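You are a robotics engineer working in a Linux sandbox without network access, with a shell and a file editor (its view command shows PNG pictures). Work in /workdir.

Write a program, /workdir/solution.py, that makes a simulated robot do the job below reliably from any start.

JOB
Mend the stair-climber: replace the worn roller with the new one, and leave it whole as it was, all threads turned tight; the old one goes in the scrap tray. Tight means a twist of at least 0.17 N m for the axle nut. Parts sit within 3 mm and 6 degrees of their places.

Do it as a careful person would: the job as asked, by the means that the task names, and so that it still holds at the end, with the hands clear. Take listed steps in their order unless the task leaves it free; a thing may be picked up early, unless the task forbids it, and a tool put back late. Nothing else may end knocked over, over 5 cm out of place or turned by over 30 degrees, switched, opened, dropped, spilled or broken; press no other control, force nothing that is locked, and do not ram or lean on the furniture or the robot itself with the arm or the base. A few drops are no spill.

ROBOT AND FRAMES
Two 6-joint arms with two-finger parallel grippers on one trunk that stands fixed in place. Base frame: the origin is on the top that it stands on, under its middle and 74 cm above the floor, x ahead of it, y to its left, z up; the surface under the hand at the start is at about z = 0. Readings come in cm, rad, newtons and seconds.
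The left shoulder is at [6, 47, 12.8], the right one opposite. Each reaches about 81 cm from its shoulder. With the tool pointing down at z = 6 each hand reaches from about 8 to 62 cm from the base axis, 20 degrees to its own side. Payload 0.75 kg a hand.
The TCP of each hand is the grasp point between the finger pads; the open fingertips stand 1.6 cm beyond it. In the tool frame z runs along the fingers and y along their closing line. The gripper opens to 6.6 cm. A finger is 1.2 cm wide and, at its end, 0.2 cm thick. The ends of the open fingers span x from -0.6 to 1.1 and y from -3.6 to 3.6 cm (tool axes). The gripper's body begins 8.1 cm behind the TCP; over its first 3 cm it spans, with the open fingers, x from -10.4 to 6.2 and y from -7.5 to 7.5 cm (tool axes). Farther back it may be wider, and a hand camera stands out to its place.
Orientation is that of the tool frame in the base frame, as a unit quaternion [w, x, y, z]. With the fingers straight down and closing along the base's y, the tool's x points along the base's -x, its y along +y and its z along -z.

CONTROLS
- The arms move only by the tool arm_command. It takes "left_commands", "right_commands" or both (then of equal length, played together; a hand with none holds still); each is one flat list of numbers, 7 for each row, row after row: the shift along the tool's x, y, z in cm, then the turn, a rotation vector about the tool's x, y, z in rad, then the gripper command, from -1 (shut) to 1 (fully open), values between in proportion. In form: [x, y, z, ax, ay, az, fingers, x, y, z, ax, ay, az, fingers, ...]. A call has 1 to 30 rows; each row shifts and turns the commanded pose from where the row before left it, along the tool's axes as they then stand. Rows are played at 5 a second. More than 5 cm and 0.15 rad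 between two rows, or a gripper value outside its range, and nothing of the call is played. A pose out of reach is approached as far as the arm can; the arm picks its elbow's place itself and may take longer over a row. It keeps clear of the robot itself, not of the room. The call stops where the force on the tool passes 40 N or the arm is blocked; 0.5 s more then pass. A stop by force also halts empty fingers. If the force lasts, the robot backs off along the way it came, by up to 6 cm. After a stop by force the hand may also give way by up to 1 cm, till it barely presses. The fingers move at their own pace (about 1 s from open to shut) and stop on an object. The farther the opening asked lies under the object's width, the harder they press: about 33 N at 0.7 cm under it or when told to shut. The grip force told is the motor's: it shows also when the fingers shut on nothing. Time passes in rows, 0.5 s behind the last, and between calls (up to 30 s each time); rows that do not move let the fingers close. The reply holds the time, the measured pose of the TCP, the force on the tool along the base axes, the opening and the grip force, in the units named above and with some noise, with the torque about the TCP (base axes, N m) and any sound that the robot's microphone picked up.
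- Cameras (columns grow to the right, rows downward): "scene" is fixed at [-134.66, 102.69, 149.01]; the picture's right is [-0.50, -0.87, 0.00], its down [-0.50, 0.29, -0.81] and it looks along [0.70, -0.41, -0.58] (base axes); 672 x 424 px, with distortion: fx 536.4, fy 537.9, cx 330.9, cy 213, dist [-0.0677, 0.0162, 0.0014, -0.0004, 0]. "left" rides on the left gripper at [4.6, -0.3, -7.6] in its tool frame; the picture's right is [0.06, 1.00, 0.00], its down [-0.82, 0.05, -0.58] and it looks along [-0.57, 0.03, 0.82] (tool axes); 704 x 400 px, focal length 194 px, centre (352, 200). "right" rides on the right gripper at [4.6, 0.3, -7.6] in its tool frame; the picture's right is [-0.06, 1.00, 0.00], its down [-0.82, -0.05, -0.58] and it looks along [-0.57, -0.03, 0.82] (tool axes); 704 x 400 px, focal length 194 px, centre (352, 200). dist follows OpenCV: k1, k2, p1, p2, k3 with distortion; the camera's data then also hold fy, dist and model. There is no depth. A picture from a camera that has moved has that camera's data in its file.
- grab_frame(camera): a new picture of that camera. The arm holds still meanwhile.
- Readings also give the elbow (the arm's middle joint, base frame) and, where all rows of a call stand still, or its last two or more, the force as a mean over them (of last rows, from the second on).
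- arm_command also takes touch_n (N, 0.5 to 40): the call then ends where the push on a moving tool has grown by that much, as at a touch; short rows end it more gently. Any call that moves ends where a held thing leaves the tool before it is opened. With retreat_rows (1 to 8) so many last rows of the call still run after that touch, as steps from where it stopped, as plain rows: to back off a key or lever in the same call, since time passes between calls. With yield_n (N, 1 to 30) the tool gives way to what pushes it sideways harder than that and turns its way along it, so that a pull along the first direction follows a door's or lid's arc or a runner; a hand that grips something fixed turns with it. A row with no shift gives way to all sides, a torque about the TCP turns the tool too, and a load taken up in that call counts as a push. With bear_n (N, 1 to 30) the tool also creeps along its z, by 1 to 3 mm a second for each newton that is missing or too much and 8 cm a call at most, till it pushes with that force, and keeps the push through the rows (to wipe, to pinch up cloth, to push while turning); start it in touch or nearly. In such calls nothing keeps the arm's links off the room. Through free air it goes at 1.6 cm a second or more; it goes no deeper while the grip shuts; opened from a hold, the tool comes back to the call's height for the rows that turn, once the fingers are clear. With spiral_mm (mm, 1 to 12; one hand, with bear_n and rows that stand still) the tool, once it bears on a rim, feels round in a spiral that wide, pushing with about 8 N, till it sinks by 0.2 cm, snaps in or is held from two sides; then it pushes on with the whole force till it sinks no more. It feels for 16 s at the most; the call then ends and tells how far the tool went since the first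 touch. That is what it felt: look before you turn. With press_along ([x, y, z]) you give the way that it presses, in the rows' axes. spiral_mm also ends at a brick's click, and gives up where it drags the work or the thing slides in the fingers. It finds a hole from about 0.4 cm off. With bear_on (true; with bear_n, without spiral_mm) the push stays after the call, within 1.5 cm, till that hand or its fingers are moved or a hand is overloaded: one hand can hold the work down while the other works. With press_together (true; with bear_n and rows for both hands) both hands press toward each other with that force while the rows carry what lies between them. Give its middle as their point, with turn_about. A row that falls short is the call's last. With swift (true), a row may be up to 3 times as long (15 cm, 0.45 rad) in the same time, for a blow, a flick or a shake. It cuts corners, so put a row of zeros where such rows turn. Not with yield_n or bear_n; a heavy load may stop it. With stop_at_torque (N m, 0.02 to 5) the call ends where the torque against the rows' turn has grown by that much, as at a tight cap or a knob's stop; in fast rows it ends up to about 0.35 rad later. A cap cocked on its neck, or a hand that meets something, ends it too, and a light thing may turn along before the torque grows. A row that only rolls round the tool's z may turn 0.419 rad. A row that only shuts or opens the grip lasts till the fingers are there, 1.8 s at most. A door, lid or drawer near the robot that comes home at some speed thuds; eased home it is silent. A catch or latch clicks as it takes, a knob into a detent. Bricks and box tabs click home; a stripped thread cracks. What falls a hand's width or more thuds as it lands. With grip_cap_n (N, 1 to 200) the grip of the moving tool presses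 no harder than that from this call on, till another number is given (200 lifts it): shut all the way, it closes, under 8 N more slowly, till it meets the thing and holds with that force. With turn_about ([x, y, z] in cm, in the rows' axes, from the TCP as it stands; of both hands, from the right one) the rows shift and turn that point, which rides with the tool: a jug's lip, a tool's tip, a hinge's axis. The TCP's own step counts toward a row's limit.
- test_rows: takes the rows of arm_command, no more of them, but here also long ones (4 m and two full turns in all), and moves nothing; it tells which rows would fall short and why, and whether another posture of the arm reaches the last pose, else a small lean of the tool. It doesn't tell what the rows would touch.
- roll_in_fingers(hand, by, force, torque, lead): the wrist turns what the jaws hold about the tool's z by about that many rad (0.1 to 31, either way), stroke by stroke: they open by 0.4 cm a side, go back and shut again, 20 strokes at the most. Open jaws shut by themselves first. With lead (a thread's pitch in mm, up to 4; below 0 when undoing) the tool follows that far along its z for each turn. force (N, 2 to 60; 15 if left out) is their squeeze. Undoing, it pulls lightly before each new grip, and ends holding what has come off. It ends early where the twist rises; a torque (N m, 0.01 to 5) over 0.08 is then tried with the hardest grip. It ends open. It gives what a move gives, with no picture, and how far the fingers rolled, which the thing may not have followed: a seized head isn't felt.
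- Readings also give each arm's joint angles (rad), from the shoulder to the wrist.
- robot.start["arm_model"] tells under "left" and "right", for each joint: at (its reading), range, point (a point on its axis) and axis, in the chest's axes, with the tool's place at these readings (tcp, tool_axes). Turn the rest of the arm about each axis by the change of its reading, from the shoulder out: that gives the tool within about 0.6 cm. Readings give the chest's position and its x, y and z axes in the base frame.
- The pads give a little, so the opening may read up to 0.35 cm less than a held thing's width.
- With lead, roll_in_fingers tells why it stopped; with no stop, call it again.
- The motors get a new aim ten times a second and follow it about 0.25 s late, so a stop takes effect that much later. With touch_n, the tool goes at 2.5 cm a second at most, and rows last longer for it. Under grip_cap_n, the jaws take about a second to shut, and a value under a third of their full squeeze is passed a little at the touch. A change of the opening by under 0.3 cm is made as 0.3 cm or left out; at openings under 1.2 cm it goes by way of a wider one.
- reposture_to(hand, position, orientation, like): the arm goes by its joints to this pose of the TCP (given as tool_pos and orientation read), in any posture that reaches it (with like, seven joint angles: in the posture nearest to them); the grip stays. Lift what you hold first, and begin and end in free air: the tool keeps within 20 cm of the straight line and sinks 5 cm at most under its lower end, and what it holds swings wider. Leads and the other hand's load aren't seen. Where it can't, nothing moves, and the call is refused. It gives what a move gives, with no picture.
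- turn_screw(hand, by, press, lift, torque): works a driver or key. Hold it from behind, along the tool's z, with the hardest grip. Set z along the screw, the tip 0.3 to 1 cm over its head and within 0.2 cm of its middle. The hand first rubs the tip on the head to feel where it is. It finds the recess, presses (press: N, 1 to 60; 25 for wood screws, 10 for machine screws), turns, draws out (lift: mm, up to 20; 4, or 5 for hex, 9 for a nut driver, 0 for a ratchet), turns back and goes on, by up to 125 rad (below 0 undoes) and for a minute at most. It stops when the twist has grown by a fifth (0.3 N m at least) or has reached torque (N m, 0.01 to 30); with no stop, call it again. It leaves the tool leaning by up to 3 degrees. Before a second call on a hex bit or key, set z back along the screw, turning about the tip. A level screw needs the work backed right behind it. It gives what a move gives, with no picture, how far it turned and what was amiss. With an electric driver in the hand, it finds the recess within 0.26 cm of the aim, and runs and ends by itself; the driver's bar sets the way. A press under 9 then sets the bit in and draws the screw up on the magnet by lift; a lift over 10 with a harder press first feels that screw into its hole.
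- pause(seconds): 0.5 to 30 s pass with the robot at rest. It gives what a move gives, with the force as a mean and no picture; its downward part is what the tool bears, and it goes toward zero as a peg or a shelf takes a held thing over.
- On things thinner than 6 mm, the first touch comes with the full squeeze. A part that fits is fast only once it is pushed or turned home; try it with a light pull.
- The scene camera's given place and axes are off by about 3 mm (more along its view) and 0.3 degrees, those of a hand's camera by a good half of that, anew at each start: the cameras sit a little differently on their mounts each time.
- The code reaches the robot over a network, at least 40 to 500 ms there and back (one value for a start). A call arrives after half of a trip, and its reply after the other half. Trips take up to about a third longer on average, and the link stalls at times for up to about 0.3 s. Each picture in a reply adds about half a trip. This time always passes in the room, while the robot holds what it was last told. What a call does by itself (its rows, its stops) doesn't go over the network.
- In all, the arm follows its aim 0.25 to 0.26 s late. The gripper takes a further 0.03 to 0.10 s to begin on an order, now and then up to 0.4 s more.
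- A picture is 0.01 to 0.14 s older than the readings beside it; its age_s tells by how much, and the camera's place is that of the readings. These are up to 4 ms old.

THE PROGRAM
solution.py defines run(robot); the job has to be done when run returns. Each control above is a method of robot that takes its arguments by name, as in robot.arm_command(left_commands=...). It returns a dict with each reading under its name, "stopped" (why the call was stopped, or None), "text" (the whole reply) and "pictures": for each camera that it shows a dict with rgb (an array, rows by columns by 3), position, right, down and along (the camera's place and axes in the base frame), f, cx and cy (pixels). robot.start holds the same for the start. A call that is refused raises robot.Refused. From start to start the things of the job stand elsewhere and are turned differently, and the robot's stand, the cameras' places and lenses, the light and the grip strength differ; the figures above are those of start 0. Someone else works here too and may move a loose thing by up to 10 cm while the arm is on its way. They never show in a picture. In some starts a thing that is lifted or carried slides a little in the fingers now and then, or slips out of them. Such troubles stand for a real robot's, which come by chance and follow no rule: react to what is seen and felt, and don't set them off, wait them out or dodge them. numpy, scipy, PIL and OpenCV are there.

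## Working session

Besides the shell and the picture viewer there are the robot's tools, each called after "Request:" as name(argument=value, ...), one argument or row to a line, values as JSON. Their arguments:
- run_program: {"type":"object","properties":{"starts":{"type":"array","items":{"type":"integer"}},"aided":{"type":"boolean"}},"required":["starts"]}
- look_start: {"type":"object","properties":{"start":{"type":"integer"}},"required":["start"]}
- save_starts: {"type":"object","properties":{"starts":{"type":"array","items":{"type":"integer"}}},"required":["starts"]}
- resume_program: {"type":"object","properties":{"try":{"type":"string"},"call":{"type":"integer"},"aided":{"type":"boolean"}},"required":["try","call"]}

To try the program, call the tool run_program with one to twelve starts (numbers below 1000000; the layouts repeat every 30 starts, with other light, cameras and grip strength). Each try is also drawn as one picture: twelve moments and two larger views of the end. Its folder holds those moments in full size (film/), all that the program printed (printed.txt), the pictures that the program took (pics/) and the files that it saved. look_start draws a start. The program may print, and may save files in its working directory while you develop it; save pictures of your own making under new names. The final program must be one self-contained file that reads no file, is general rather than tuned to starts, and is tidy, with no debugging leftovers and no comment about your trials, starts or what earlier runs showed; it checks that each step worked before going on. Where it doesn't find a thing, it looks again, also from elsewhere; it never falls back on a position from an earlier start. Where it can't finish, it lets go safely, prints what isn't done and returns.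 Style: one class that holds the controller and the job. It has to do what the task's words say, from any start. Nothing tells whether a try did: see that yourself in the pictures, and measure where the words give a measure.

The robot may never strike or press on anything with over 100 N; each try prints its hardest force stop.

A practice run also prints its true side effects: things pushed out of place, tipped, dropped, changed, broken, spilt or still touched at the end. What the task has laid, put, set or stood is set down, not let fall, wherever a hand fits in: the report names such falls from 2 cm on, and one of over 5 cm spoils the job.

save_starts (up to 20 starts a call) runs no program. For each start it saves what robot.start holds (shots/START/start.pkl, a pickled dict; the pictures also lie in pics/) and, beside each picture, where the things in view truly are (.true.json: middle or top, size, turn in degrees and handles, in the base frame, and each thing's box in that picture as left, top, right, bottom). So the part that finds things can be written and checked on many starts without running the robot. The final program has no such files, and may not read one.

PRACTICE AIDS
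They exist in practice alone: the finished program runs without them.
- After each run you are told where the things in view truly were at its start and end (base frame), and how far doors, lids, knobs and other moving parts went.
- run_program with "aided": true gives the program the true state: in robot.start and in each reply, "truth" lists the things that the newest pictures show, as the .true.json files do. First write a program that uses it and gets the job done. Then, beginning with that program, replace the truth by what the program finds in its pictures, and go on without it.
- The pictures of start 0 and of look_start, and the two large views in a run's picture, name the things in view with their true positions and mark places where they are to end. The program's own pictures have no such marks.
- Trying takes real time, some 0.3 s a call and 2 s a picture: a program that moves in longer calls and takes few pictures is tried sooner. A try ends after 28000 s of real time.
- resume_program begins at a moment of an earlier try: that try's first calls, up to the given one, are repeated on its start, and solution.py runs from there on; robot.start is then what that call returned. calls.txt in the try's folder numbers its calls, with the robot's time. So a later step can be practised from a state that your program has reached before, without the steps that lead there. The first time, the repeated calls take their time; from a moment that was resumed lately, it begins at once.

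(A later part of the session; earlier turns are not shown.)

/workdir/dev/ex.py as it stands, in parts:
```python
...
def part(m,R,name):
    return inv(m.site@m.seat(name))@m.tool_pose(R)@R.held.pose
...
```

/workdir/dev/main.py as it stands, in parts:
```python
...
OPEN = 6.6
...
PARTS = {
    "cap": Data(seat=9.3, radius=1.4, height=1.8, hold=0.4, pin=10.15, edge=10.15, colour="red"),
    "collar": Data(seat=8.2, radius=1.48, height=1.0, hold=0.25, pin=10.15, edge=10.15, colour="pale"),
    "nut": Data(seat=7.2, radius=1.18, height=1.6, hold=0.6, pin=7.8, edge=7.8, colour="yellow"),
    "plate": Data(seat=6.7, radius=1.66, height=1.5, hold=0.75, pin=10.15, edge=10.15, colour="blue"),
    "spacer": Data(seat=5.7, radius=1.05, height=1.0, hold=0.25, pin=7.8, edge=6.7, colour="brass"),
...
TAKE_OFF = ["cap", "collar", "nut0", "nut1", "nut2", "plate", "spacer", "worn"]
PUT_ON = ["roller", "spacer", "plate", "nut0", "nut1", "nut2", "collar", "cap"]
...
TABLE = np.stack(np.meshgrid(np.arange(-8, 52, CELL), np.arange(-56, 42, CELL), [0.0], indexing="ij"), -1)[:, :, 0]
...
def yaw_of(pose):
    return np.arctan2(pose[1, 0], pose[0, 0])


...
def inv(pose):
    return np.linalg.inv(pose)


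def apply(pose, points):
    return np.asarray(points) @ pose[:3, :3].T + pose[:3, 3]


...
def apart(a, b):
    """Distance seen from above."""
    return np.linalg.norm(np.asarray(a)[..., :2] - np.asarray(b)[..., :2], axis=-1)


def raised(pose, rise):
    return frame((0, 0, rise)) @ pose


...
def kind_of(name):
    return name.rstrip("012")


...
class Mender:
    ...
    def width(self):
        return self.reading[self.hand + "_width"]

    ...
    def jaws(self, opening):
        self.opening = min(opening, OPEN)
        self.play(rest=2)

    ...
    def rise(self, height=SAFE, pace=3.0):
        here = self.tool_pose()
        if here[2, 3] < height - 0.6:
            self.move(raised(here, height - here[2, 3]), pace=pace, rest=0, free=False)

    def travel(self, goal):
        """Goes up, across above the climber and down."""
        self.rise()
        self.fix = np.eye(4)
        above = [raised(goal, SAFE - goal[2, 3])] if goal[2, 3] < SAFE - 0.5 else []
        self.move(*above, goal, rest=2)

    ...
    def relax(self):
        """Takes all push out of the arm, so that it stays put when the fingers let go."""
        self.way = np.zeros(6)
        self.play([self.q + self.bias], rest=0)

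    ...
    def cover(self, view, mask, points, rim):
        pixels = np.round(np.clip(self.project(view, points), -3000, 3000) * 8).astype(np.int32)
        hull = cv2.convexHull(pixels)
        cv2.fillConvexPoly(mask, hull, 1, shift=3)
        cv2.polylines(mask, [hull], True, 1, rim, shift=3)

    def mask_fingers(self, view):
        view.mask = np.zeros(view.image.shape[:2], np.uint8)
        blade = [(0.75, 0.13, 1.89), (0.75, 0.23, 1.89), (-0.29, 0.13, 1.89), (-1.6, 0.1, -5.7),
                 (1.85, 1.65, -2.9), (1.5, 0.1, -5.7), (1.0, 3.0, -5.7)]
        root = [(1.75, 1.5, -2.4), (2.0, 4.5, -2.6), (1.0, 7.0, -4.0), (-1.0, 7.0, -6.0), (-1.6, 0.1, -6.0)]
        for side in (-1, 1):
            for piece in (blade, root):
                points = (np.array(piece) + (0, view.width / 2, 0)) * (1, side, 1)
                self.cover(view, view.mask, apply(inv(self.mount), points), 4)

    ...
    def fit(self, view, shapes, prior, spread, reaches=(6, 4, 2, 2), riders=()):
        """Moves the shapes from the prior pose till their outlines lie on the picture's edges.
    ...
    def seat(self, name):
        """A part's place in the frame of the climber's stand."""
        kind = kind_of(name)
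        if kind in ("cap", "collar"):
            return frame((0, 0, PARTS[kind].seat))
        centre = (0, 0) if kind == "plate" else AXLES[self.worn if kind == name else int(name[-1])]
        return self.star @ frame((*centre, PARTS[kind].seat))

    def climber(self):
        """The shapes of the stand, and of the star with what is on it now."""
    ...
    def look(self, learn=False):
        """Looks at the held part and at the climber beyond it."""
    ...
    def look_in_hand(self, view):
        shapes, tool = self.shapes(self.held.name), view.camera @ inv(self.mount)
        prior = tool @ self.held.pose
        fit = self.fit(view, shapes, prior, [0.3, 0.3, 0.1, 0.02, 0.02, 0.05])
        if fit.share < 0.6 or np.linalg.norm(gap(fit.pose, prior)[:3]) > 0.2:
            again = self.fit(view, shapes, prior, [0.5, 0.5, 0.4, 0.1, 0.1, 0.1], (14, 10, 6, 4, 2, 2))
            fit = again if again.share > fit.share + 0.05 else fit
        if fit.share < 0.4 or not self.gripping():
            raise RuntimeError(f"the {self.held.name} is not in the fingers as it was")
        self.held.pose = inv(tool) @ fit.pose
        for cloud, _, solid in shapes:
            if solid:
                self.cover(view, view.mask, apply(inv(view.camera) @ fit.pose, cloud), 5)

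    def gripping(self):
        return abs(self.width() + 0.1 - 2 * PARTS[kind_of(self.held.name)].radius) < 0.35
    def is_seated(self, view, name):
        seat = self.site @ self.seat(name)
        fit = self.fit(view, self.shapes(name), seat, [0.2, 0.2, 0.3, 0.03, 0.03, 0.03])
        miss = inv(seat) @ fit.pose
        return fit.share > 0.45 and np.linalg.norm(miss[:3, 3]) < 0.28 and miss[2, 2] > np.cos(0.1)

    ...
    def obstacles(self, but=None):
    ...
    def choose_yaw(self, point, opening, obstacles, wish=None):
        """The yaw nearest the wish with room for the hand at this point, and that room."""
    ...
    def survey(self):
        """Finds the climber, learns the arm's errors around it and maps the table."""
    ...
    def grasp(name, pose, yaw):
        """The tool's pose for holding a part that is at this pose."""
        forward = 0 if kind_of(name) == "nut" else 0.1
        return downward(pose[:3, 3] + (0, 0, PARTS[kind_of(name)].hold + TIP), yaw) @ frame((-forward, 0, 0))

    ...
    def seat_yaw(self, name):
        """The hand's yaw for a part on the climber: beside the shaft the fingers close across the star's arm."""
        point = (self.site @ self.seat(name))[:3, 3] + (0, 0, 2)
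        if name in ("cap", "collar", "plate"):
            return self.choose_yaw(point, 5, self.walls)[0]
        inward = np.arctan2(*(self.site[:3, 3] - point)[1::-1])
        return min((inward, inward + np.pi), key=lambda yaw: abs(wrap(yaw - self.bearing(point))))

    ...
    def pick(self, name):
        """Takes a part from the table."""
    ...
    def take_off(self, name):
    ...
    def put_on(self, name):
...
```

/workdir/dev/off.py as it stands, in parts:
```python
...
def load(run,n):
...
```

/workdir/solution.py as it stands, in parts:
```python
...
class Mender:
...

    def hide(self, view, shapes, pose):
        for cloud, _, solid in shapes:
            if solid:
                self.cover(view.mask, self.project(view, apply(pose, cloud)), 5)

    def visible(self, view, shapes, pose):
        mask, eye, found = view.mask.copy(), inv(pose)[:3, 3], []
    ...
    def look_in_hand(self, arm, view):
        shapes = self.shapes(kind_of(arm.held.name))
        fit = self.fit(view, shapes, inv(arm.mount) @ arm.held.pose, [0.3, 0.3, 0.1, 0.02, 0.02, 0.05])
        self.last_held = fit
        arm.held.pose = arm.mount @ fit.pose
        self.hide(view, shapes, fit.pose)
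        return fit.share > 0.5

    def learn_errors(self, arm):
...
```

```bash
cd /workdir && sed -n 860,1302p dev/main.py
```

```text
        """The longest range of the wrist in which the hand can turn at this point."""
        angles = np.arange(-2.85, 2.9, 0.15)
        clear = [self.room(downward(point, self.bearing(point) - a), 3.4, self.walls) > 2 for a in angles]
        runs, count = ndimage.label(clear)
        if not count:
            raise RuntimeError("there is no room to turn the nut")
        best = angles[runs == 1 + np.argmax(np.bincount(runs)[1:])]
        return best[0], best[-1]

    # -------------------------------------------------------------------- survey

    def survey(self):
        """Finds the climber, learns the arm's errors around it and maps the table."""
        self.move(downward((24, 47, 26), 0))
        self.use_arm("right")
        for lookout in LOOKOUTS:
            self.travel(downward(*lookout))
            view = self.snap()
            if self.calibrate_mount(view) and self.find_climber(view):
                self.travel(downward(self.site[:3, 3] + (0, 0, 19), 1.3))
                views = [view, self.snap()]
                if self.find_climber(views[-1]):
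                    break
        else:
            raise RuntimeError("the climber is not to be seen")
        hub = self.site[:3, 3]
        near = [(hub + (0, 0, SAFE), 2.2), (hub + (0, -6, SAFE), 1.3), (hub + (0, 0, SAFE), 0.35)]
        for point, yaw in near + [LOOKOUTS[k] for k in (3, 1, 4, 2)]:
            self.travel(downward(point, yaw))
            views.append(self.snap())
            self.sight(views[-1], (10, 7, 4, 2, 2), learn=True)
        if len(self.sightings) < 4:
            raise RuntimeError("the climber was not seen well enough")
        for view in views:
            view.camera = self.modelled(view.q, self.errors)[0] @ self.mount
        self.map_table(views)
        if not self.find_tray(views):
            self.locate_tray()
        self.raise_walls()
        found = [pose for view in views[::-1] for pose in self.search(view, "roller")]
        if found:
            self.loose["roller"] = found[0]
        else:
            self.locate("roller")
        self.bare |= apart(TABLE, self.loose["roller"][:3, 3]) < 4.5
        self.raise_walls()
        self.plate_place = self.choose_place("plate")[0]

    def locate_tray(self):
        views = []
        for point, yaw in (LOOKOUTS[3], ((13, 4, 19), 1.4), ((20, 2, 19), 2.2), *LOOKOUTS[:3]):
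            self.travel(downward(point, yaw))
            views.append(self.snap())
            if self.held:
                self.look_in_hand(views[-1])
            if self.find_tray(views):
                return
        raise RuntimeError("the tray is not to be seen")

    # ------------------------------------------------------------------ handling

    @staticmethod
    def grasp(name, pose, yaw):
        """The tool's pose for holding a part that is at this pose."""
        forward = 0 if kind_of(name) == "nut" else 0.1
        return downward(pose[:3, 3] + (0, 0, PARTS[kind_of(name)].hold + TIP), yaw) @ frame((-forward, 0, 0))

    def straddle(self, name, pose, yaw, find):
        """Brings the open fingers down around a part; find looks at it and tells its pose."""
        part = PARTS[kind_of(name)]
        self.jaws(2 * part.radius + 1.5)
        self.travel(raised(self.grasp(name, pose, yaw), max(part.height, 1.6) + 0.8))
        pose = find(pose, True)
        self.glide(self.grasp(name, pose, yaw))
        pose = find(pose, False)
        self.settle(self.grasp(name, pose, yaw), 0.08 if kind_of(name) == "nut" else 0.15)
        if np.linalg.norm(gap(self.grasp(name, pose, yaw), self.tool_pose())[:3]) > 0.4:
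            raise RuntimeError(f"the fingers did not get around the {name}")
        return pose

    def grip(self, name, pose):
        self.jaws(0)
        if name != "plate":
            pose = frame(pose[:3, 3], (0, 0, yaw_of(self.tool_pose())))
        self.held = Data(name=name, pose=inv(self.tool_pose()) @ pose)
        self.held.pose[1, 3] = 0
        if not self.gripping():
            self.let_go()
            raise RuntimeError(f"the fingers missed the {name}")

    def let_go(self):
        self.relax()
        self.jaws(2 * PARTS[kind_of(self.held.name)].radius + 1.2)
        self.held = None

    def seat_yaw(self, name):
        """The hand's yaw for a part on the climber: beside the shaft the fingers close across the star's arm."""
        point = (self.site @ self.seat(name))[:3, 3] + (0, 0, 2)
        if name in ("cap", "collar", "plate"):
            return self.choose_yaw(point, 5, self.walls)[0]
        inward = np.arctan2(*(self.site[:3, 3] - point)[1::-1])
        return min((inward, inward + np.pi), key=lambda yaw: abs(wrap(yaw - self.bearing(point))))

    def height_over_seat(self):
        return (inv(self.site @ self.seat(self.held.name)) @ self.tool_pose() @ self.held.pose)[2, 3]

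    def unmount(self, name):
        """Takes a part off the climber."""
        def find(_, learn):
            self.look(learn)
            return self.site @ self.seat(name)

        seat = self.site @ self.seat(name)
        if kind_of(name) == "nut":
            low, high = self.stroke_range(self.grasp(name, seat, 0)[:3, 3])
            yaw = self.bearing(seat[:3, 3]) - np.clip(0, low, high)
            self.unscrew(name, self.straddle(name, raised(seat, 0.15), yaw, lambda *a: raised(find(*a), 0.15)), low, high)
        else:
            self.grip(name, self.straddle(name, seat, self.seat_yaw(name), find))
        if name == "cap":
            self.pull_cap()
        self.mounted.remove(name)
        self.loose[name] = frame(seat[:3, 3] * (1, 1, 0), (0, 0, yaw_of(seat)))
        part = PARTS[kind_of(name)]
        self.rise(part.pin + part.hold + TIP + 1.5, pace=0.6)
        self.look()

    def pull_cap(self):
        start, height = self.command.copy(), self.tool_pose()[2, 3]
        for force in range(4, 36, 3):
            self.play([start - self.push(force)])
            if self.tool_pose()[2, 3] > height + 0.25:
                return
        self.let_go()
        raise RuntimeError("the cap does not come off")

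    def stroke(self, start, end, **options):
        """Takes a new grip on the nut and turns it from one angle of the wrist to another."""
        self.jaws(3.4)
        self.roll(start)
        self.jaws(0)
        if abs(self.width() - 2.3) > 0.3:
            raise RuntimeError("the fingers missed the nut")
        self.roll(end, **options)

    def unscrew(self, name, seat, low, high):
        """Undoes a nut so that it comes free in the middle of a stroke, and lifts it a little."""
        sweep = high - low
        count = int(np.ceil(THREAD / sweep - 0.5))
        for _ in range(count):
            self.stroke(high, high - (THREAD - sweep / 2) / count)
            if apply(inv(seat) @ self.tool_pose(), (0, 0, TIP))[2] < 0.3:
                self.jaws(3.4)
                self.heave(0.25)
                self.relax()
        self.mounted.remove(name)
        try:
            for _ in range(8):
                self.stroke(high, low)
                self.grip(name, raised(seat, 0.45))
                self.heave(0.6)
                self.look()
                if self.height_over_seat() > 0.8:
                    return
                self.let_go()
            raise RuntimeError("the nut does not come off")
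        finally:
            self.mounted.add(name)

    def pick(self, name):
        """Takes a part from the table."""
        def find(pose, _):
            view = self.snap()
            pose = self.fit_loose(view, name, pose)
            if pose is None:
                raise LookupError
            self.loose[name] = pose
            return pose

        part = PARTS[kind_of(name)]
        for _ in range(4):
            pose = self.loose[name]
            wish = self.seat_yaw(name) + yaw_of(pose) - yaw_of(self.site) if name == "plate" else None
            yaw, room = self.choose_yaw(self.grasp(name, pose, 0)[:3, 3], min(2 * part.radius + 1.5, OPEN),
                                        self.obstacles(but=name), wish)
            try:
                self.grip(name, self.straddle(name, pose, yaw, find))
                self.rise(7, pace=1.0)
                self.look_in_hand(self.snap())
                return
            except LookupError:
                self.locate(name)
        raise RuntimeError(f"the {name} is not where it was seen")

    def park(self):
        """Sets the held part down on the table."""
        name = self.held.name
        part = PARTS[kind_of(name)]
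        for _ in range(4):
            point, yaw = self.choose_place(name)
            goal = downward(point + (0, 0, part.hold + TIP), yaw)
            self.travel(raised(goal, 5))
            view = self.snap()
            self.look_in_hand(view)
            alike, seen = self.sample(view, np.maximum(likeness("wood", view.image), view.image.min(-1) > 200), TABLE)
            taken = ndimage.binary_opening(seen & (alike < 0.5), disc(1))
            taken &= apart(TABLE, point) < (6.5 if name == "plate" else part.radius + 1)
            if taken.sum() < 6:
                break
            self.bare &= ~ndimage.binary_dilation(taken, disc(2))
        self.glide(raised(goal, self.held.pose[2, 3] - part.hold - TIP + 0.45))
        if not self.touch_down(1.5):
            raise RuntimeError("the table was not felt")
        pose = self.tool_pose() @ self.held.pose
        self.loose[name] = frame(pose[:3, 3], (0, 0, yaw_of(pose)))
        self.let_go()
        self.rise(part.height + TIP + 2.5, pace=1.0)
        if self.fit_loose(self.snap(), name, self.loose[name]) is None:
            raise RuntimeError(f"the {name} does not stand where it was put")

    def tray_poses(self):
        """Poses over the tray and in it for the held roller. The hand leans outward as far as reach demands."""
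        obstacles, choices = self.obstacles(but="worn"), []
        places = apply(self.tray, box(np.linspace(-4.6, 4.6, 9), (-1.5, 0, 1.5), (0,)))
        tyre = apply(self.held.pose, self.shapes("worn")[0][0])
        for lean in np.radians([0, 10, 20, 28, 35, 40, 45]):
            for place in places:
                goal = downward(place, self.bearing(place)) @ frame(turn=(0, -lean, 0))
                goal[:3, 3] += place - apply(goal, tyre).mean(0)
                goal = raised(goal, TRAY.floor - apply(goal, tyre)[:, 2].min())
                back = downward(place, self.bearing(place))[:3, 0] * lean
                poses = [frame(back * share + (0, 0, rise)) @ goal
                         for share, rise in ((8, SAFE - goal[2, 3]), (2, 4.5), (0, 0))]
                room = min(self.room(pose, 6.2, obstacles) for pose in poses)
                if room > 0.6 and all(self.reaches(pose) for pose in poses):
                    choices.append((min(room, 1.5) - 1.2 * lean - 0.02 * apart(place, self.tray[:3, 3]), poses))
            if choices and max(choice[0] for choice in choices) > 1.3 - 1.2 * lean:
                break
        if not choices:
            raise RuntimeError("the tray is out of reach")
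        return max(choices, key=lambda choice: choice[0])[1]

    def scrap(self):
        """Lays the held roller in the tray."""
        for _ in range(4):
            high, over, goal = self.tray_poses()
            self.travel(high)
            self.move(over, rest=2)
            view = self.snap()
            self.look_in_hand(view)
            fit = self.fit_tray(view, self.tray)
            moved = apart(fit.pose[:3, 3], self.tray[:3, 3])
            if fit.share > 0.45 and moved < 1:
                break
            self.move(high)
            self.locate_tray()
        else:
            raise RuntimeError("the tray is not where it was seen")
        self.glide(frame((*gap(fit.pose, self.tray)[:2], 0.6)) @ goal)
        self.touch_down(1.5)
        self.loose["worn"] = frame((self.tool_pose() @ self.held.pose)[:3, 3] * (1, 1, 0))
        self.relax()
        self.jaws(6.2)
        self.held = None
        self.move(over, high, pace=1.5)

    def in_tray(self):
        """Looks whether the worn roller lies in the tray."""
        self.jaws(OPEN)
        for point, yaw in (((13, 4, 19), self.bearing(self.tray[:3, 3])), LOOKOUTS[3], ((20, 2, 19), 2.2)):
            self.travel(downward(point, yaw))
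            view = self.snap()
            self.find_tray([view])
            grey, seen = self.sample(view, likeness("grey", view.image), TABLE + (0, 0, TRAY.floor + 2))
            if (ndimage.binary_opening(seen & (grey > 0.5), disc(2)) & self.on_tray(TABLE, -0.5)).sum() * CELL ** 2 > 10:
                return True
        return False

    def over_seat(self, height, yaw):
        """The tool's pose that holds the part level at this height over its seat."""
        seat = raised(self.site @ self.seat(self.held.name), height)
        if self.held.name != "plate":
            seat = frame(seat[:3, 3], (0, 0, yaw_of(downward((0, 0, 0), yaw) @ self.held.pose)))
        return seat @ inv(self.held.pose)

    def line_up(self, yaw):
        """Brings the held part over its pin and down to just above the edge that it has to pass."""
        part = PARTS[kind_of(self.held.name)]
        self.travel(self.over_seat(part.pin - part.seat + 1.3, yaw))
        self.look(learn=True)
        for edge in sorted({part.pin, part.edge}, reverse=True):
            self.glide(self.over_seat(edge - part.seat + 0.3, yaw))
            for _ in range(3):
                self.look()
                goal = self.over_seat(self.height_over_seat(), yaw)
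                if np.hypot(*self.offset(goal)[0][:2]) < (0.08 if edge == part.edge else 0.2):
                    break
                self.settle(goal, 0.05)

    def feel_around(self, radius):
        """Circles with the wrist while the part bears on an edge; tells whether it dropped in."""
        centre, height = self.command.copy(), self.tool_pose()[2, 3]
        jacobian = self.offset(self.tool_pose())[1]
        for half in (0, np.pi):
            commands = []
            for a in half + np.arange(1, 7) * np.pi / 6:
                step = np.zeros(6)
                step[3:] = (radius * np.sin(a) / jacobian[1, 3], radius * np.cos(a) / jacobian[0, 4],
                            0.12 * radius * np.sin(3 * a))
                commands.append(centre + step)
            self.play(commands, rest=0)
            if self.tool_pose()[2, 3] < height - 0.2:
                break
        self.play([centre])
        self.way[3:] = 0
        return self.tool_pose()[2, 3] < height - 0.15

    def sink(self, yaw, depth):
        """Slides the held part down its pin to this height over the seat; tells whether it got there."""
        radius = 0.15
        for _ in range(30):
            height = self.height_over_seat()
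            if height < depth + 0.12:
                return True
            if self.heave(-0.5) > -0.15:
                if height < depth + 0.25:
                    return True
                radius += 0.1
                if radius > 0.8:
                    return False
                if not self.feel_around(radius):
                    continue
            radius = 0.15
            if self.height_over_seat() > depth + 0.8 and self.tool_pose()[2, 2] > -np.cos(0.015):
                self.move(self.over_seat(self.height_over_seat() - 0.4, yaw), pace=0.4, rest=0, free=False)
        return False

    def slide_on(self, name):
        yaw = self.seat_yaw(name)
        self.line_up(yaw)
        if name == "cap":
            self.press_cap(yaw)
        elif not self.sink(yaw, 0):
            raise RuntimeError(f"the {name} does not go on")
        else:
            self.touch_down(0.4)

    def press_cap(self, yaw):
        if not self.sink(yaw, 0.3):
            raise RuntimeError("the cap does not go on")
        start = self.command.copy()
        for force in range(3, 30, 3):
            self.play([start + self.push(force)])
            if "click" in self.reading["text"]:
                return
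        raise RuntimeError("the cap does not click")

    def twist(self):
        return self.reading[self.hand + "_torque"][2]

    def screw_on(self, name):
        """Sets the held nut on its stud and turns it till it is tight."""
        point = self.over_seat(0.6, 0)[:3, 3]
        low, high = self.stroke_range(point)
        self.line_up(self.bearing(point) - low)
        if not self.touch_down(0.8):
            raise RuntimeError("the stud was not felt")
        self.roll(high)
        self.look()
        miss = inv(self.site @ self.seat(name)) @ self.tool_pose() @ self.held.pose
        if np.hypot(*miss[:2, 3]) > 0.2:
            raise RuntimeError("the nut did not catch")
        self.let_go()
        self.mounted.add(name)
        turned, free = high - low, []
        while turned < THREAD - 4:
            sweep = min(high - low, THREAD - 3.9 - turned)
            self.stroke(low, low + sweep)
            free.append(self.twist())
            turned += sweep
        snug = None
        while turned < THREAD + 25:
            if self.command[5] > high - 0.25:
                self.stroke(low, low + 0.1)
            step = 0.25 if snug is None else 0.08
            self.roll(self.command[5] + step)
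            turned += step
            twist = self.twist() - np.median(free)
            if twist < 0.1:
                snug = None
                free.append(self.twist())
            elif snug is None:
                snug = turned
            if twist > TWIST or (snug and turned > snug + 0.7 and twist > 0.2):
                self.relax()
                self.jaws(3.6)
                return
        raise RuntimeError("the nut does not get tight")

    # ----------------------------------------------------------------------- job

    def take_off(self, name):
        if name in self.mounted:
            self.unmount(name)
        elif not self.held:
            if name == "worn" and self.in_tray():
                return
            self.locate(name)
            if name != "worn":
                return
            self.pick(name)
        if name != "worn":
            self.park()
            return
        self.scrap()
        if not self.in_tray():
            raise RuntimeError("the worn roller is not in the tray")

    def put_on(self, name):
        if not self.held:
            self.pick(name)
        if kind_of(name) == "nut":
            self.screw_on(name)
        else:
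            self.slide_on(name)
            self.let_go()
            self.mounted.add(name)
        del self.loose[name]
        self.rise(max(PARTS[kind_of(name)].seat + 5.5, 11), pace=1.0)
        if not self.is_seated(self.look(), name):
            raise RuntimeError(f"the {name} is not in its place")

    def mend(self):
        self.survey()
        for name in TAKE_OFF:
            self.take_off(name)
        for name in PUT_ON:
            self.put_on(name)
        self.travel(downward(*LOOKOUTS[0]))


def run(robot):
    Mender(robot).mend()
```

```bash
cd /workdir && cat dev/wrap.py dev/off.py dev/t9.py dev/mont.py; ls; ls runs | tail -30
```

```text
# ======================= development harness (not part of the final program)
import pickle as _pk, time as _time, os as _os, traceback as _tb, sys as _sys
np.set_printoptions(suppress=True, linewidth=200, precision=2)
rad = np.radians
class _Rec:
    def __init__(s, robot):
        s._r = robot; s.start = robot.start; s.Refused = robot.Refused; s.n = 0; s.log = open('log.txt', 'w'); s.raw = open('raw.txt', 'w'); s.truth = robot.start.get('truth'); s.t0 = _time.time(); s.m = None; s.clock = robot.start['clock']
    def say(s, *a): print(f'[{s.n}]', *a, file=s.log, flush=True)
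    def __getattr__(s, name):
        def call(**kw):
            r = getattr(s._r, name)(**kw); s.n += 1
            if r.get('truth'): s.truth = r['truth']
            if name not in ('grab_frame',):
                s.clock = r.get('clock', s.clock)
                known = ('clock', 'left', 'right', 'chest', 'head')
                extra = [l for l in r['text'].split('\n') if not l.startswith(known)]
                if extra or r['stopped'] or name != 'arm_command': s.say('  !', name, {k: v for k, v in kw.items() if 'commands' not in k}, extra)
            return r
        return call
def say(*a): REC.say(*a)
def truth(name): return [(t['centre'], t['yaw'], t['tilt']) for t in (REC.truth or []) if name in t['name'] and 'centre' in t]
def _state(m): return {k: v for k, v in vars(m).items() if k not in ('robot', 'reading')}
def _line(m):
    p = m.tool_pose(); r = m.reading; h = m.hand; s = p if m.site is None else inv(m.site) @ p
    t = f"tip {apply(s, (0, 0, TIP))} ax {np.degrees(s[:2, 2]).round(1)} j6 {m.q[5]:.2f} lag {np.round((m.command - m.q) * 1e3).astype(int)} F {r[h + '_wrist_force']} Tz {r[h + '_torque'][2]} w {r[h + '_width']}"
    if m.held:
        q = inv(m.site @ m.seat(m.held.name)) @ p @ m.held.pose
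        if np.hypot(*q[:2, 3]) < 2: t += f" PART {(q[:3, 3] * 10).round(1)} {np.degrees(q[:2, 2]).round(1)}" + (f" yaw {np.degrees(yaw_of(q)):.1f}" if m.held.name == 'plate' else '')
    return t
def _short(x):
    if isinstance(x, np.ndarray): return str(x[:3, 3]) if x.shape == (4, 4) else str(x) if x.size < 7 else '..'
    if isinstance(x, (float, np.floating)): return f'{x:.2f}'
    if isinstance(x, (list, tuple)): return '(' + ','.join(_short(v) for v in x[:4]) + ')'
    if isinstance(x, (str, int, bool, np.bool_)) or x is None: return str(x)
    return '_'
def harness(robot):
    global REC
    REC = _Rec(robot); _os.makedirs('v', exist_ok=True)
    snap0, send0, fit0 = Mender.snap, Mender.send, Mender.fit
    def snap(self):
        v = snap0(self); d = dict(vars(v)); d['image'] = None; d['mask'] = None
        cv2.imwrite(f'v/{REC.n:04d}.png', v.image.astype('u1')[..., ::-1])
        st = _state(self); st.pop('sightings'); st.pop('walls'); st['bare'] = None if self.bare is None else np.packbits(self.bare)
        _pk.dump(dict(view=d, state=st, truth=REC.truth), open(f'v/{REC.n:04d}.pkl', 'wb'))
        return v
    def send(self, rows, **o):
        try: return send0(self, rows, **o)
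        finally:
            f = _sys._getframe(1); names = []
            while f and len(names) < 4:
                if f.f_code.co_name not in ('play', 'traced'): names.append(f.f_code.co_name)
                f = f.f_back
            print(f'[{REC.n}] {REC.clock}', '<'.join(names[:3]), _line(self), file=REC.raw, flush=True)
    def fit(self, view, shapes, prior, *a, **k):
        f = fit0(self, view, shapes, prior, *a, **k); who = _sys._getframe(1).f_code.co_name
        if _sys._getframe(2).f_code.co_name != 'search' and who not in ('find_climber',):
            g = gap(f.pose, prior); print(f'[{REC.n}]    fit {who} {f.share:.2f} {f.count} d {(g[:3] * 10).round(1)} {np.degrees(g[3:]).round(1)}', file=REC.raw, flush=True)
        return f
    Mender.snap, Mender.send, Mender.fit = snap, send, fit
    def trace(name, state):
        f0 = getattr(Mender, name)
        def traced(self, *a, **k):
            try: r = f0(self, *a, **k)
            except Exception as e:
                say('  X', name, _short(a), repr(e)[:150]); raise
            if name == 'look_in_hand': say('  held', self.held.name, (self.held.pose[:3, 3] * 10).round(1), np.degrees(self.held.pose[:2, 2]).round(1))
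            else: say(name, _short(a), '->', _short(r), _line(self) if state else '')
            if name in ('survey', 'take_off', 'put_on'): save_state(self, name + (a[0] if a else ''))
            return r
        setattr(Mender, name, traced)
    for name in TRACE.split():
        if hasattr(Mender, name.rstrip('*')): trace(name.rstrip('*'), name.endswith('*'))
    return REC
TRACE = '''survey take_off put_on find_climber find_tray locate locate_tray choose_place stroke_range straddle* grip* unscrew* pull_cap* look_in_hand
 scrap in_tray tray_poses line_up* feel_around* sink* press_cap* screw_on* is_seated touch_down* recover tighten* search_climber'''
def save_state(m, tag):
    _pk.dump((REC.n, _state(m)), open(f'state_{tag}.pkl', 'wb')); say('STATE', tag, 'real', round(_time.time() - REC.t0), 'clock', m.reading['clock'])
def load_state(robot, path):
    m = Mender(robot) if 'arm_model' in robot.start and 'left' in robot.start.get('pictures', {}) else Mender.__new__(Mender)
    n, d = _pk.load(open(path, 'rb')); vars(m).update(d); m.robot = robot; m.reading = robot.start; REC.n = n
    return m
_run0 = run
def run(robot):
    _run0(harness(robot))
import sys,pickle,glob,numpy as np,cv2
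sys.path.insert(0,'/workdir/dev')
from main import *
np.set_printoptions(suppress=True,linewidth=200,precision=2)
def state(run,tag):
    m=Mender.__new__(Mender); vars(m).update(pickle.load(open(f'/workdir/runs/{run}/state_{tag}.pkl','rb'))[1]); return m
def load(run,n):
    d=pickle.load(open(f'/workdir/runs/{run}/v/{n:04d}.pkl','rb')); v=Data(**d['view'])
    v.image=cv2.imread(f'/workdir/runs/{run}/v/{n:04d}.png')[...,::-1].astype('f4').copy()
    m=Mender.__new__(Mender)
    if 'state' in d:
        vars(m).update(d['state']); m.sightings=[]
        if m.bare is not None: m.bare=np.unpackbits(m.bare)[:TABLE[...,0].size].reshape(TABLE.shape[:2])>0
    else: m.mount=d['mount']; m.site=d['site']; m.mounted=d['mounted']; m.worn=d['worn']; m.star=np.eye(4); m.held=None; m.loose={}
    m.mask_fingers(v); return m,v,d
def edges(m,v,shapes,pose):
    P=[];G=[]
    for c,s,n,_ in m.visible(v,shapes,inv(v.camera)@pose):
        p=m.project(v,s); o,w=m.find_edges(v,p,n,c,2); P.append(p); G.append((abs(o)<1)&(w>0.2))
    if not P: return []
    P=np.vstack(P); G=np.concatenate(G); return [(P[G],(0,255,0)),(P[~G],(255,0,255))]
def show(v,pts,box=None,sc=4):
    if box is None:
        P=np.vstack([p for p,c in pts]); c=(P.min(0)+P.max(0))/2; box=(int(np.clip(c[0]-65,0,574)),int(np.clip(c[1]-65,0,270)),130,130)
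    x,y,w,h=box; im=cv2.resize(v.image[y:y+h,x:x+w].astype('u1')[...,::-1],None,fx=sc,fy=sc,interpolation=cv2.INTER_CUBIC)
    for P,col in pts:
        for u,t in P: cv2.circle(im,(int(round((u-x+0.5)*sc-0.5)),int(round((t-y+0.5)*sc-0.5))),1,col,-1)
    return im
def grid(ims,cols,out='/workdir/m.png'):
    ims=list(ims)+[ims[0]*0]*(-len(ims)%cols); cv2.imwrite(out,np.vstack([np.hstack(ims[k:k+cols]) for k in range(0,len(ims),cols)]))
def topview(m,marks=(),sc=3):
    im=np.where(m.bare[...,None],np.array([120,170,200]),np.array([60,60,60])).astype('u1')[::-1,::-1]; im=cv2.resize(im,None,fx=sc,fy=sc,interpolation=0)
    def px(p): return int((41.75-p[1])*2*sc),int((51.75-p[0])*2*sc)
    for p in m.obstacles(): cv2.circle(im,px(p),1,(0,0,255) if p[2]>12 else (255,100,0),-1)
    for p,r,yaw in marks:
        cv2.circle(im,px(p),int(r*2*sc),(0,160,0),2)
        if yaw is not None: cv2.line(im,px(p),px(np.array(p[:2])+4*np.array([np.cos(yaw),np.sin(yaw)])),(0,0,0),1)
    return im
import sys,time; sys.path.insert(0,'/workdir/dev')
from off import *
L=pickle.load(open('/workdir/dev/layouts.pkl','rb')); ims=[]
class Rb: pass
for run in [f'016_start{s}' for s in (1,2,3,5,8,9,11)]+[f'017_start{s}' for s in (0,10,16,28)]:
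    s=int(run.split('start')[1]); _,st=pickle.load(open(f'/workdir/runs/{run}/state_cal.pkl','rb')); R=st['arms']['right']
    rb=Rb(); rb.start=pickle.load(open(f'/workdir/shots/{s}/start.pkl','rb')); m=Mender(rb); m.use_arm('right'); m.errors=R.errors; m.mount=R.mount; m.site=st['site']; m.worn=2
    views=[load(run,n)[1] for n in range(4,19,2)]
    for v in views: v.camera=m.modelled(v.q,m.errors)[0]@m.mount
    t=time.time(); m.map_table(views); ok=m.find_tray(views); off=m.site[:2,3]-np.array(L[s]['inner star plate']['centre'][:2])+(1.3,0)
    if not ok: print(s,'no tray'); continue
    m.raise_walls(); found=[p for v in views[::-1] for p in m.search(v,'roller')]
    print(s,'tray',m.tray[:2,3]-off-L[s]['scrap tray']['centre'][:2],round((np.degrees(yaw_of(m.tray))-L[s]['scrap tray']['yaw']+90)%180-90),'roller',len(found),np.abs(np.array([p[:2,3]-off-L[s]['roller']['centre'][:2] for p in found])).max(0) if found else None,round(time.time()-t,1),end=' ')
    if not found: print(); continue
    m.loose['roller']=found[0]; m.bare|=apart(TABLE,found[0][:3,3])<4.5; m.raise_walls(); t=time.time()
    m.plate_place=m.choose_place('plate')[0]; marks=[]
    for name in TAKE_OFF[:-1]:
        m.mounted.remove(name); p,y=m.choose_place(name); m.loose[name]=frame(p); marks.append((p,6.5 if name=='plate' else 1.4,y))
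    print(round(time.time()-t,1),[np.round(m.stroke_range((m.site@m.seat(f'nut{k}'))[:3,3]+(0,0,2.3)),1).tolist() for k in range(3)],end=' ')
    m.mounted.remove('worn'); m.held=Data(name='worn',pose=frame((0.1,0,2.1))@np.diag([-1.,1,-1,1])); t=time.time()
    try: P=m.tray_poses(); marks.append(((P[2]@m.held.pose)[:3,3],2.8,None)); print('lean',round(np.degrees(np.arccos(-P[2][2,2]))),round(m.room(P[2],6.2,m.obstacles()),1),round(time.time()-t,1),end=' ')
    except RuntimeError as e: print(e,end=' ')
    y,r=m.choose_yaw(found[0][:3,3]+(0,0,2.1),6.6,m.obstacles(but='roller')); print('pick room',round(r,1)); marks.append((found[0][:3,3],2.8,y))
    ims.append(topview(m,marks,2))
grid(ims,4)
import sys
from PIL import Image
# usage: mont.py out cols scale files...
out,cols,sc=sys.argv[1],int(sys.argv[2]),float(sys.argv[3]); fs=sys.argv[4:]
W,H=int(704*sc),int(424*sc)
im=Image.new('RGB',(W*cols,H*((len(fs)+cols-1)//cols)))
for k,f in enumerate(fs):
    a=Image.open(f).convert('RGB'); a=a.resize((int(a.width*sc),int(a.height*sc)),Image.LANCZOS)
    im.paste(a,(W*(k%cols),H*(k//cols)))
im.save(out)
dev
m.png
m2.png
pics
runs
shots
solution.py
start0
tr.py
tr2.py
007_start0
008_start0
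008_start1
008_start16
009_start0
009_start16
010_start0
010_start1
010_start16
011_start0
012_start0
013_start0
014_start0
015_start0
016_start0
016_start1
016_start10
016_start11
016_start2
016_start3
016_start4
016_start5
016_start6
016_start7
016_start8
016_start9
017_start0
017_start10
017_start16
017_start28
```

```bash
cd /workdir && python - <<'E'
import re
s=open('dev/t9.py').read()
s=s.replace("""    print(s,'tray',m.tray[:2,3]-off-L[s]['scrap tray']['centre'][:2],round((np.degrees(yaw_of(m.tray))-L[s]['scrap tray']['yaw']+90)%180-90),'roller',len(found),np.abs(np.array([p[:2,3]-off-L[s]['roller']['centre'][:2] for p in found])).max(0) if found else None,round(time.time()-t,1),end=' ')""",
"""    T=L[s].get('scrap tray')
    print(s,'tray',m.tray[:2,3]-off-T['centre'][:2] if T else m.tray[:2,3],round((np.degrees(yaw_of(m.tray))-T['yaw']+90)%180-90) if T else '','roller',[np.round(p[:3,3]-np.r_[off+L[s]['roller']['centre'][:2],0],1).tolist() for p in found],round(time.time()-t,1),end=' ')""")
open('dev/t9.py','w').write(s)
E
python dev/t9.py; python -c "
import pickle
L=pickle.load(open('/workdir/dev/layouts.pkl','rb')); print(L[1].keys()); print(L[1]['scrap tray']); print(L[1].get('scrap'))"
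```

```text
1 tray [0.25 0.74] 0 roller [[0.0, 0.0, -0.0], [-0.0, 0.1, 0.0], [3.0, 25.3, 0.0], [-0.1, 0.1, -0.0], [-0.1, 0.0, 0.0], [-0.1, 0.0, -0.0]] 0.9 0.4 [[-2.8, 2.8], [-2.8, 2.8], [-2.8, 2.8]] lean 10 2.1 0.3 pick room 3.4
2 tray [0.86 0.91] -2 roller [[-0.0, 0.3, -0.0], [-0.1, 0.3, -0.0], [8.3, 14.0, 0.0], [-0.2, 0.4, -0.0], [-0.3, 0.1, -0.0], [-0.2, 0.2, -0.0], [-0.3, 0.2, -0.0], [-0.1, 0.3, -0.0]] 0.8 0.3 [[-2.8, 2.8], [-2.8, 2.8], [-2.8, 2.8]] lean 0 2.2 0.2 pick room 2.3
3 tray [-0.25  0.46] 1 roller [[0.3, -0.0, -0.0], [0.1, 0.1, -0.0], [0.2, 0.1, -0.0], [0.1, -0.0, -0.0], [0.2, -0.1, -0.1], [0.3, -0.0, 0.1], [0.2, -0.1, 0.0], [0.2, -0.0, -0.0]] 0.6 1.7 [[-2.8, 2.8], [-1.1, 2.8], [-2.8, 2.8]] lean 20 2.0 0.5 pick room 2.1
5 tray [0.16 1.  ] 1 roller [[0.2, -0.1, -0.0], [0.2, 0.1, -0.0], [0.1, 0.1, -0.0], [0.0, -0.0, -0.0], [-0.0, -0.1, -0.0], [0.1, -0.1, -0.0], [0.1, 0.0, -0.0]] 1.2 0.3 [[-2.8, 0.3], [-2.8, 2.8], [-2.8, 2.8]] lean 10 1.9 0.3 pick room 2.1
8 tray [ 6.04 16.67]  roller [[-0.1, -0.0, -0.0], [-0.0, 0.0, 0.0], [-0.1, -0.0, 0.1], [-0.0, 0.2, -0.0]] 0.7 2.0 [[-2.8, -1.1], [-2.8, 2.8], [-2.8, 2.8]] lean 10 2.1 0.3 pick room 4.5
9 tray [0.32 0.89] -1 roller [[0.1, 0.0, 0.0], [0.0, 0.1, -0.0], [-0.0, -0.1, -0.0], [0.0, -0.2, -0.0], [0.1, -0.1, 0.0], [0.1, -0.2, -0.0], [-0.1, -0.1, -0.0]] 1.3 0.3 [[-2.8, 2.8], [-2.8, 2.8], [-2.8, 2.8]] lean 40 1.4 1.0 pick room 1.8
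11 tray [0.54 0.56] -2 roller [[-0.8, 0.2, 0.0], [-0.9, 0.1, 0.0], [-0.9, 0.0, 0.0]] 0.8 0.4 [[-2.8, 2.8], [-2.8, 2.8], [-2.8, 2.8]] lean 10 2.5 0.3 pick room 2.2
0 tray [0.27 0.49] 0 roller [[0.1, 0.0, -0.0], [0.0, 0.2, -0.0], [21.3, 2.5, 0.0], [0.0, -0.1, 0.0], [0.1, -0.0, -0.0], [0.1, -0.0, 0.0]] 0.8 2.9 [[-2.8, 0.4], [-2.8, 2.8], [-2.8, 2.8]] lean 20 2.2 0.5 pick room 2.0
10 tray [0.32 0.59] 0 roller [[-0.2, 0.0, -0.0], [-0.1, 0.1, -0.0], [-0.2, 0.0, -0.0]] 1.1 0.3 [[-2.8, 2.8], [-2.8, 2.8], [-2.8, 2.8]] lean 40 1.6 1.0 pick room 6.2
16 tray [0.11 0.5 ] 0 roller [[0.0, -0.1, 0.0], [-0.0, 0.2, -0.0], [-0.1, 0.1, -0.0]] 1.2 0.9 [[-2.8, 2.8], [-2.8, 2.8], [-2.8, 2.8]] lean 20 2.1 0.5 pick room 4.9
28 tray [24.56 13.99]  roller [[0.1, 0.1, 0.0], [-0.0, 0.2, -0.0], [-7.0, -0.6, 0.0], [-0.0, 0.0, -0.0], [-0.0, -0.1, 0.0], [-0.1, -0.0, 0.0], [-0.1, 0.1, -0.0]] 1.0 1.2 [[-2.8, 2.8], [-2.8, 2.8], [-2.8, 2.8]] lean 10 2.1 0.3 pick room 2.8
dict_keys(['inner star plate', 'trolley roller', 'brass spacer', 'roller', 'outer star plate', 'hub collar', 'axle nut', 'hub cap', 'worn roller', 'scrap', 'climber leaflet', 'scrap tray'])
{'name': 'scrap tray', 'centre': [14.1, 14.9, 1.5], 'size': [17.0, 12.0, 3.0], 'yaw': -124.0, 'tilt': 0, 'foot_top_z': [0.0, 3.0], 'box': [299, 249, 345, 280]}
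{'name': 'scrap', 'top': [14.1, 14.9, 0.4], 'size': [16.4, 11.4], 'yaw': -124.0}
```

```bash
cd /workdir && python - <<'E'
s=open('dev/main.py').read()
def rep(a,b,n=1):
    global s
    assert s.count(a)>=1,a
    assert n==0 or s.count(a)==n,(a,s.count(a))
    s=s.replace(a,b)
rep('''    def mask_fingers(self, view):''','''    def hide(self, view, shapes, pose):
        for cloud, _, solid in shapes:
            if solid:
                self.cover(view, view.mask, apply(inv(view.camera) @ pose, cloud), 5)

    def mask_fingers(self, view):''')
rep('''        for cloud, _, solid in shapes:
            if solid:
                self.cover(view, view.mask, apply(inv(view.camera) @ fit.pose, cloud), 5)

    def gripping''','''        self.hide(view, shapes, fit.pose)

    def gripping''')
rep('''        part = PARTS[kind_of(name)]
        cells = np.dstack([cv2.resize(TABLE''','''        part = PARTS[kind_of(name)]
        self.hide(view, sum(self.climber(), []), self.site)
        cells = np.dstack([cv2.resize(TABLE''')
rep('''            self.loose["roller"] = found[0]
        else:''','''            self.loose["roller"] = max(found, key=lambda a: sum(apart(a[:3, 3], b[:3, 3]) < 1.5 for b in found))
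        else:''')
rep('''            yaw, room = self.choose_yaw(self.grasp(name, pose, 0)[:3, 3], min(2 * part.radius + 1.5, OPEN),
                                        self.obstacles(but=name), wish)
''','''            yaw = self.choose_yaw(self.grasp(name, pose, 0)[:3, 3], min(2 * part.radius + 1.5, OPEN),
                                  self.obstacles(but=name), wish)[0]
''')
rep('''    def mend(self):
        self.survey()
        for name in TAKE_OFF:
            self.take_off(name)
        for name in PUT_ON:
            self.put_on(name)
''','''    def recover(self):
        """Gets the hand clear after something went wrong."""
        if self.held and not self.gripping():
            self.held = None
        if not self.held and self.opening == 0:
            self.relax()
            self.jaws(self.width() + 1.2)
        self.rise(pace=1.0)

    def persist(self, step, name):
        for attempt in range(3):
            try:
                return step(name)
            except RuntimeError as trouble:
                print(f"{name}: {trouble}")
                if attempt == 2:
                    raise
                self.recover()

    def mend(self):
        self.survey()
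        for name in TAKE_OFF:
            self.persist(self.take_off, name)
        for name in PUT_ON:
            self.persist(self.put_on, name)
''')
rep('''    def put_on(self, name):
        if not self.held:
            self.pick(name)
''','''    def put_on(self, name):
        if name in self.mounted:
            self.travel(raised(self.grasp(name, self.site @ self.seat(name), self.seat_yaw(name)), 5))
            if not self.is_seated(self.look(), name):
                raise RuntimeError(f"the {name} is not in its place")
            return
        if not self.held:
            self.pick(name)
''')
open('dev/main.py','w').write(s)
E
python dev/t9.py | cut -c1-150
```

```text
1 tray [0.25 0.74] 0 roller [[0.0, 0.0, -0.0], [-0.0, 0.1, 0.0], [-0.1, 0.1, -0.0], [-0.1, 0.0, 0.0], [-0.1, 0.0, -0.0]] 0.5 0.4 [[-2.8, 2.8], [-2.8, 
2 tray [0.86 0.91] -2 roller [[-0.0, 0.3, -0.0], [-0.1, 0.3, -0.0], [-0.2, 0.4, -0.0], [-0.3, 0.1, -0.0], [-0.2, 0.2, -0.1], [-0.3, 0.2, -0.0], [-0.1,
3 tray [-0.25  0.46] 1 roller [[0.3, -0.0, -0.0], [0.1, 0.1, -0.0], [0.2, 0.1, -0.0], [0.1, -0.0, -0.0], [0.2, -0.1, -0.1], [0.3, -0.0, 0.1], [0.2, -0
5 tray [0.16 1.  ] 1 roller [[0.2, -0.1, -0.0], [0.2, 0.1, -0.0], [0.1, 0.1, -0.0], [0.0, -0.0, -0.0], [-0.0, -0.1, -0.0], [0.1, -0.1, -0.0], [0.1, 0.
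8 tray [ 6.04 16.67]  roller [[-0.1, -0.0, -0.0], [-0.0, 0.0, 0.0], [-0.1, -0.0, 0.1], [-0.0, 0.2, -0.0]] 0.5 2.1 [[-2.8, -1.1], [-2.8, 2.8], [-2.8, 2
9 tray [0.32 0.89] -1 roller [[0.0, 0.1, -0.0], [-0.1, -0.1, -0.0], [-0.0, -0.2, -0.0], [0.1, -0.1, 0.0], [0.0, -0.2, -0.0], [-0.1, -0.1, -0.0], [-0.1
11 tray [0.54 0.56] -2 roller [[-0.8, 0.2, 0.0], [-0.9, 0.1, 0.0], [-0.9, 0.0, 0.0]] 0.4 0.4 [[-2.8, 2.8], [-2.8, 2.8], [-2.8, 2.8]] lean 10 2.5 0.3 p
0 tray [0.27 0.49] 0 roller [[0.1, 0.0, -0.0], [0.0, 0.2, -0.0], [0.0, -0.1, 0.0], [0.1, -0.0, -0.0], [0.1, -0.0, 0.0]] 0.5 2.9 [[-2.8, 0.4], [-2.8, 2
10 tray [0.32 0.59] 0 roller [[-0.2, 0.0, -0.0], [-0.1, 0.1, -0.0], [-0.2, 0.0, -0.0]] 0.8 0.3 [[-2.8, 2.8], [-2.8, 2.8], [-2.8, 2.8]] lean 40 1.6 1.1
16 tray [0.11 0.5 ] 0 roller [[0.0, -0.1, 0.0], [-0.0, 0.2, -0.0], [-0.1, 0.1, -0.0]] 0.8 1.0 [[-2.8, 2.8], [-2.8, 2.8], [-2.8, 2.8]] lean 20 2.1 0.5 
28 tray [24.56 13.99]  roller [[0.1, 0.1, 0.0], [-0.0, 0.2, -0.0], [-0.0, -0.0, -0.0], [-0.0, -0.1, 0.0], [-0.1, -0.0, 0.0], [-0.1, 0.1, -0.0]] 0.7 1.
```

View /workdir/m.png

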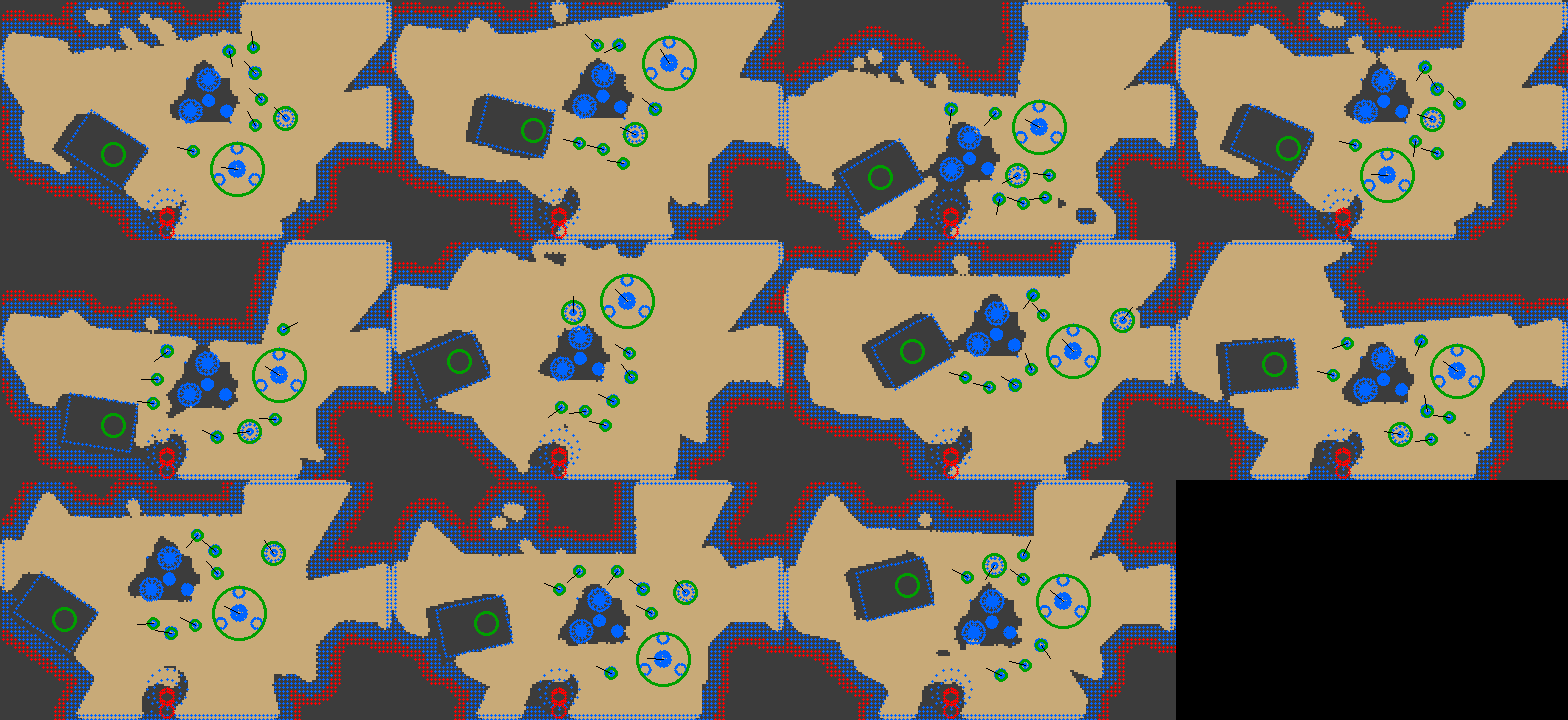

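```bash
cd /workdir && cat dev/main.py dev/wrap.py > solution.py && python -c "import solution"
```

```text
(no output)
```

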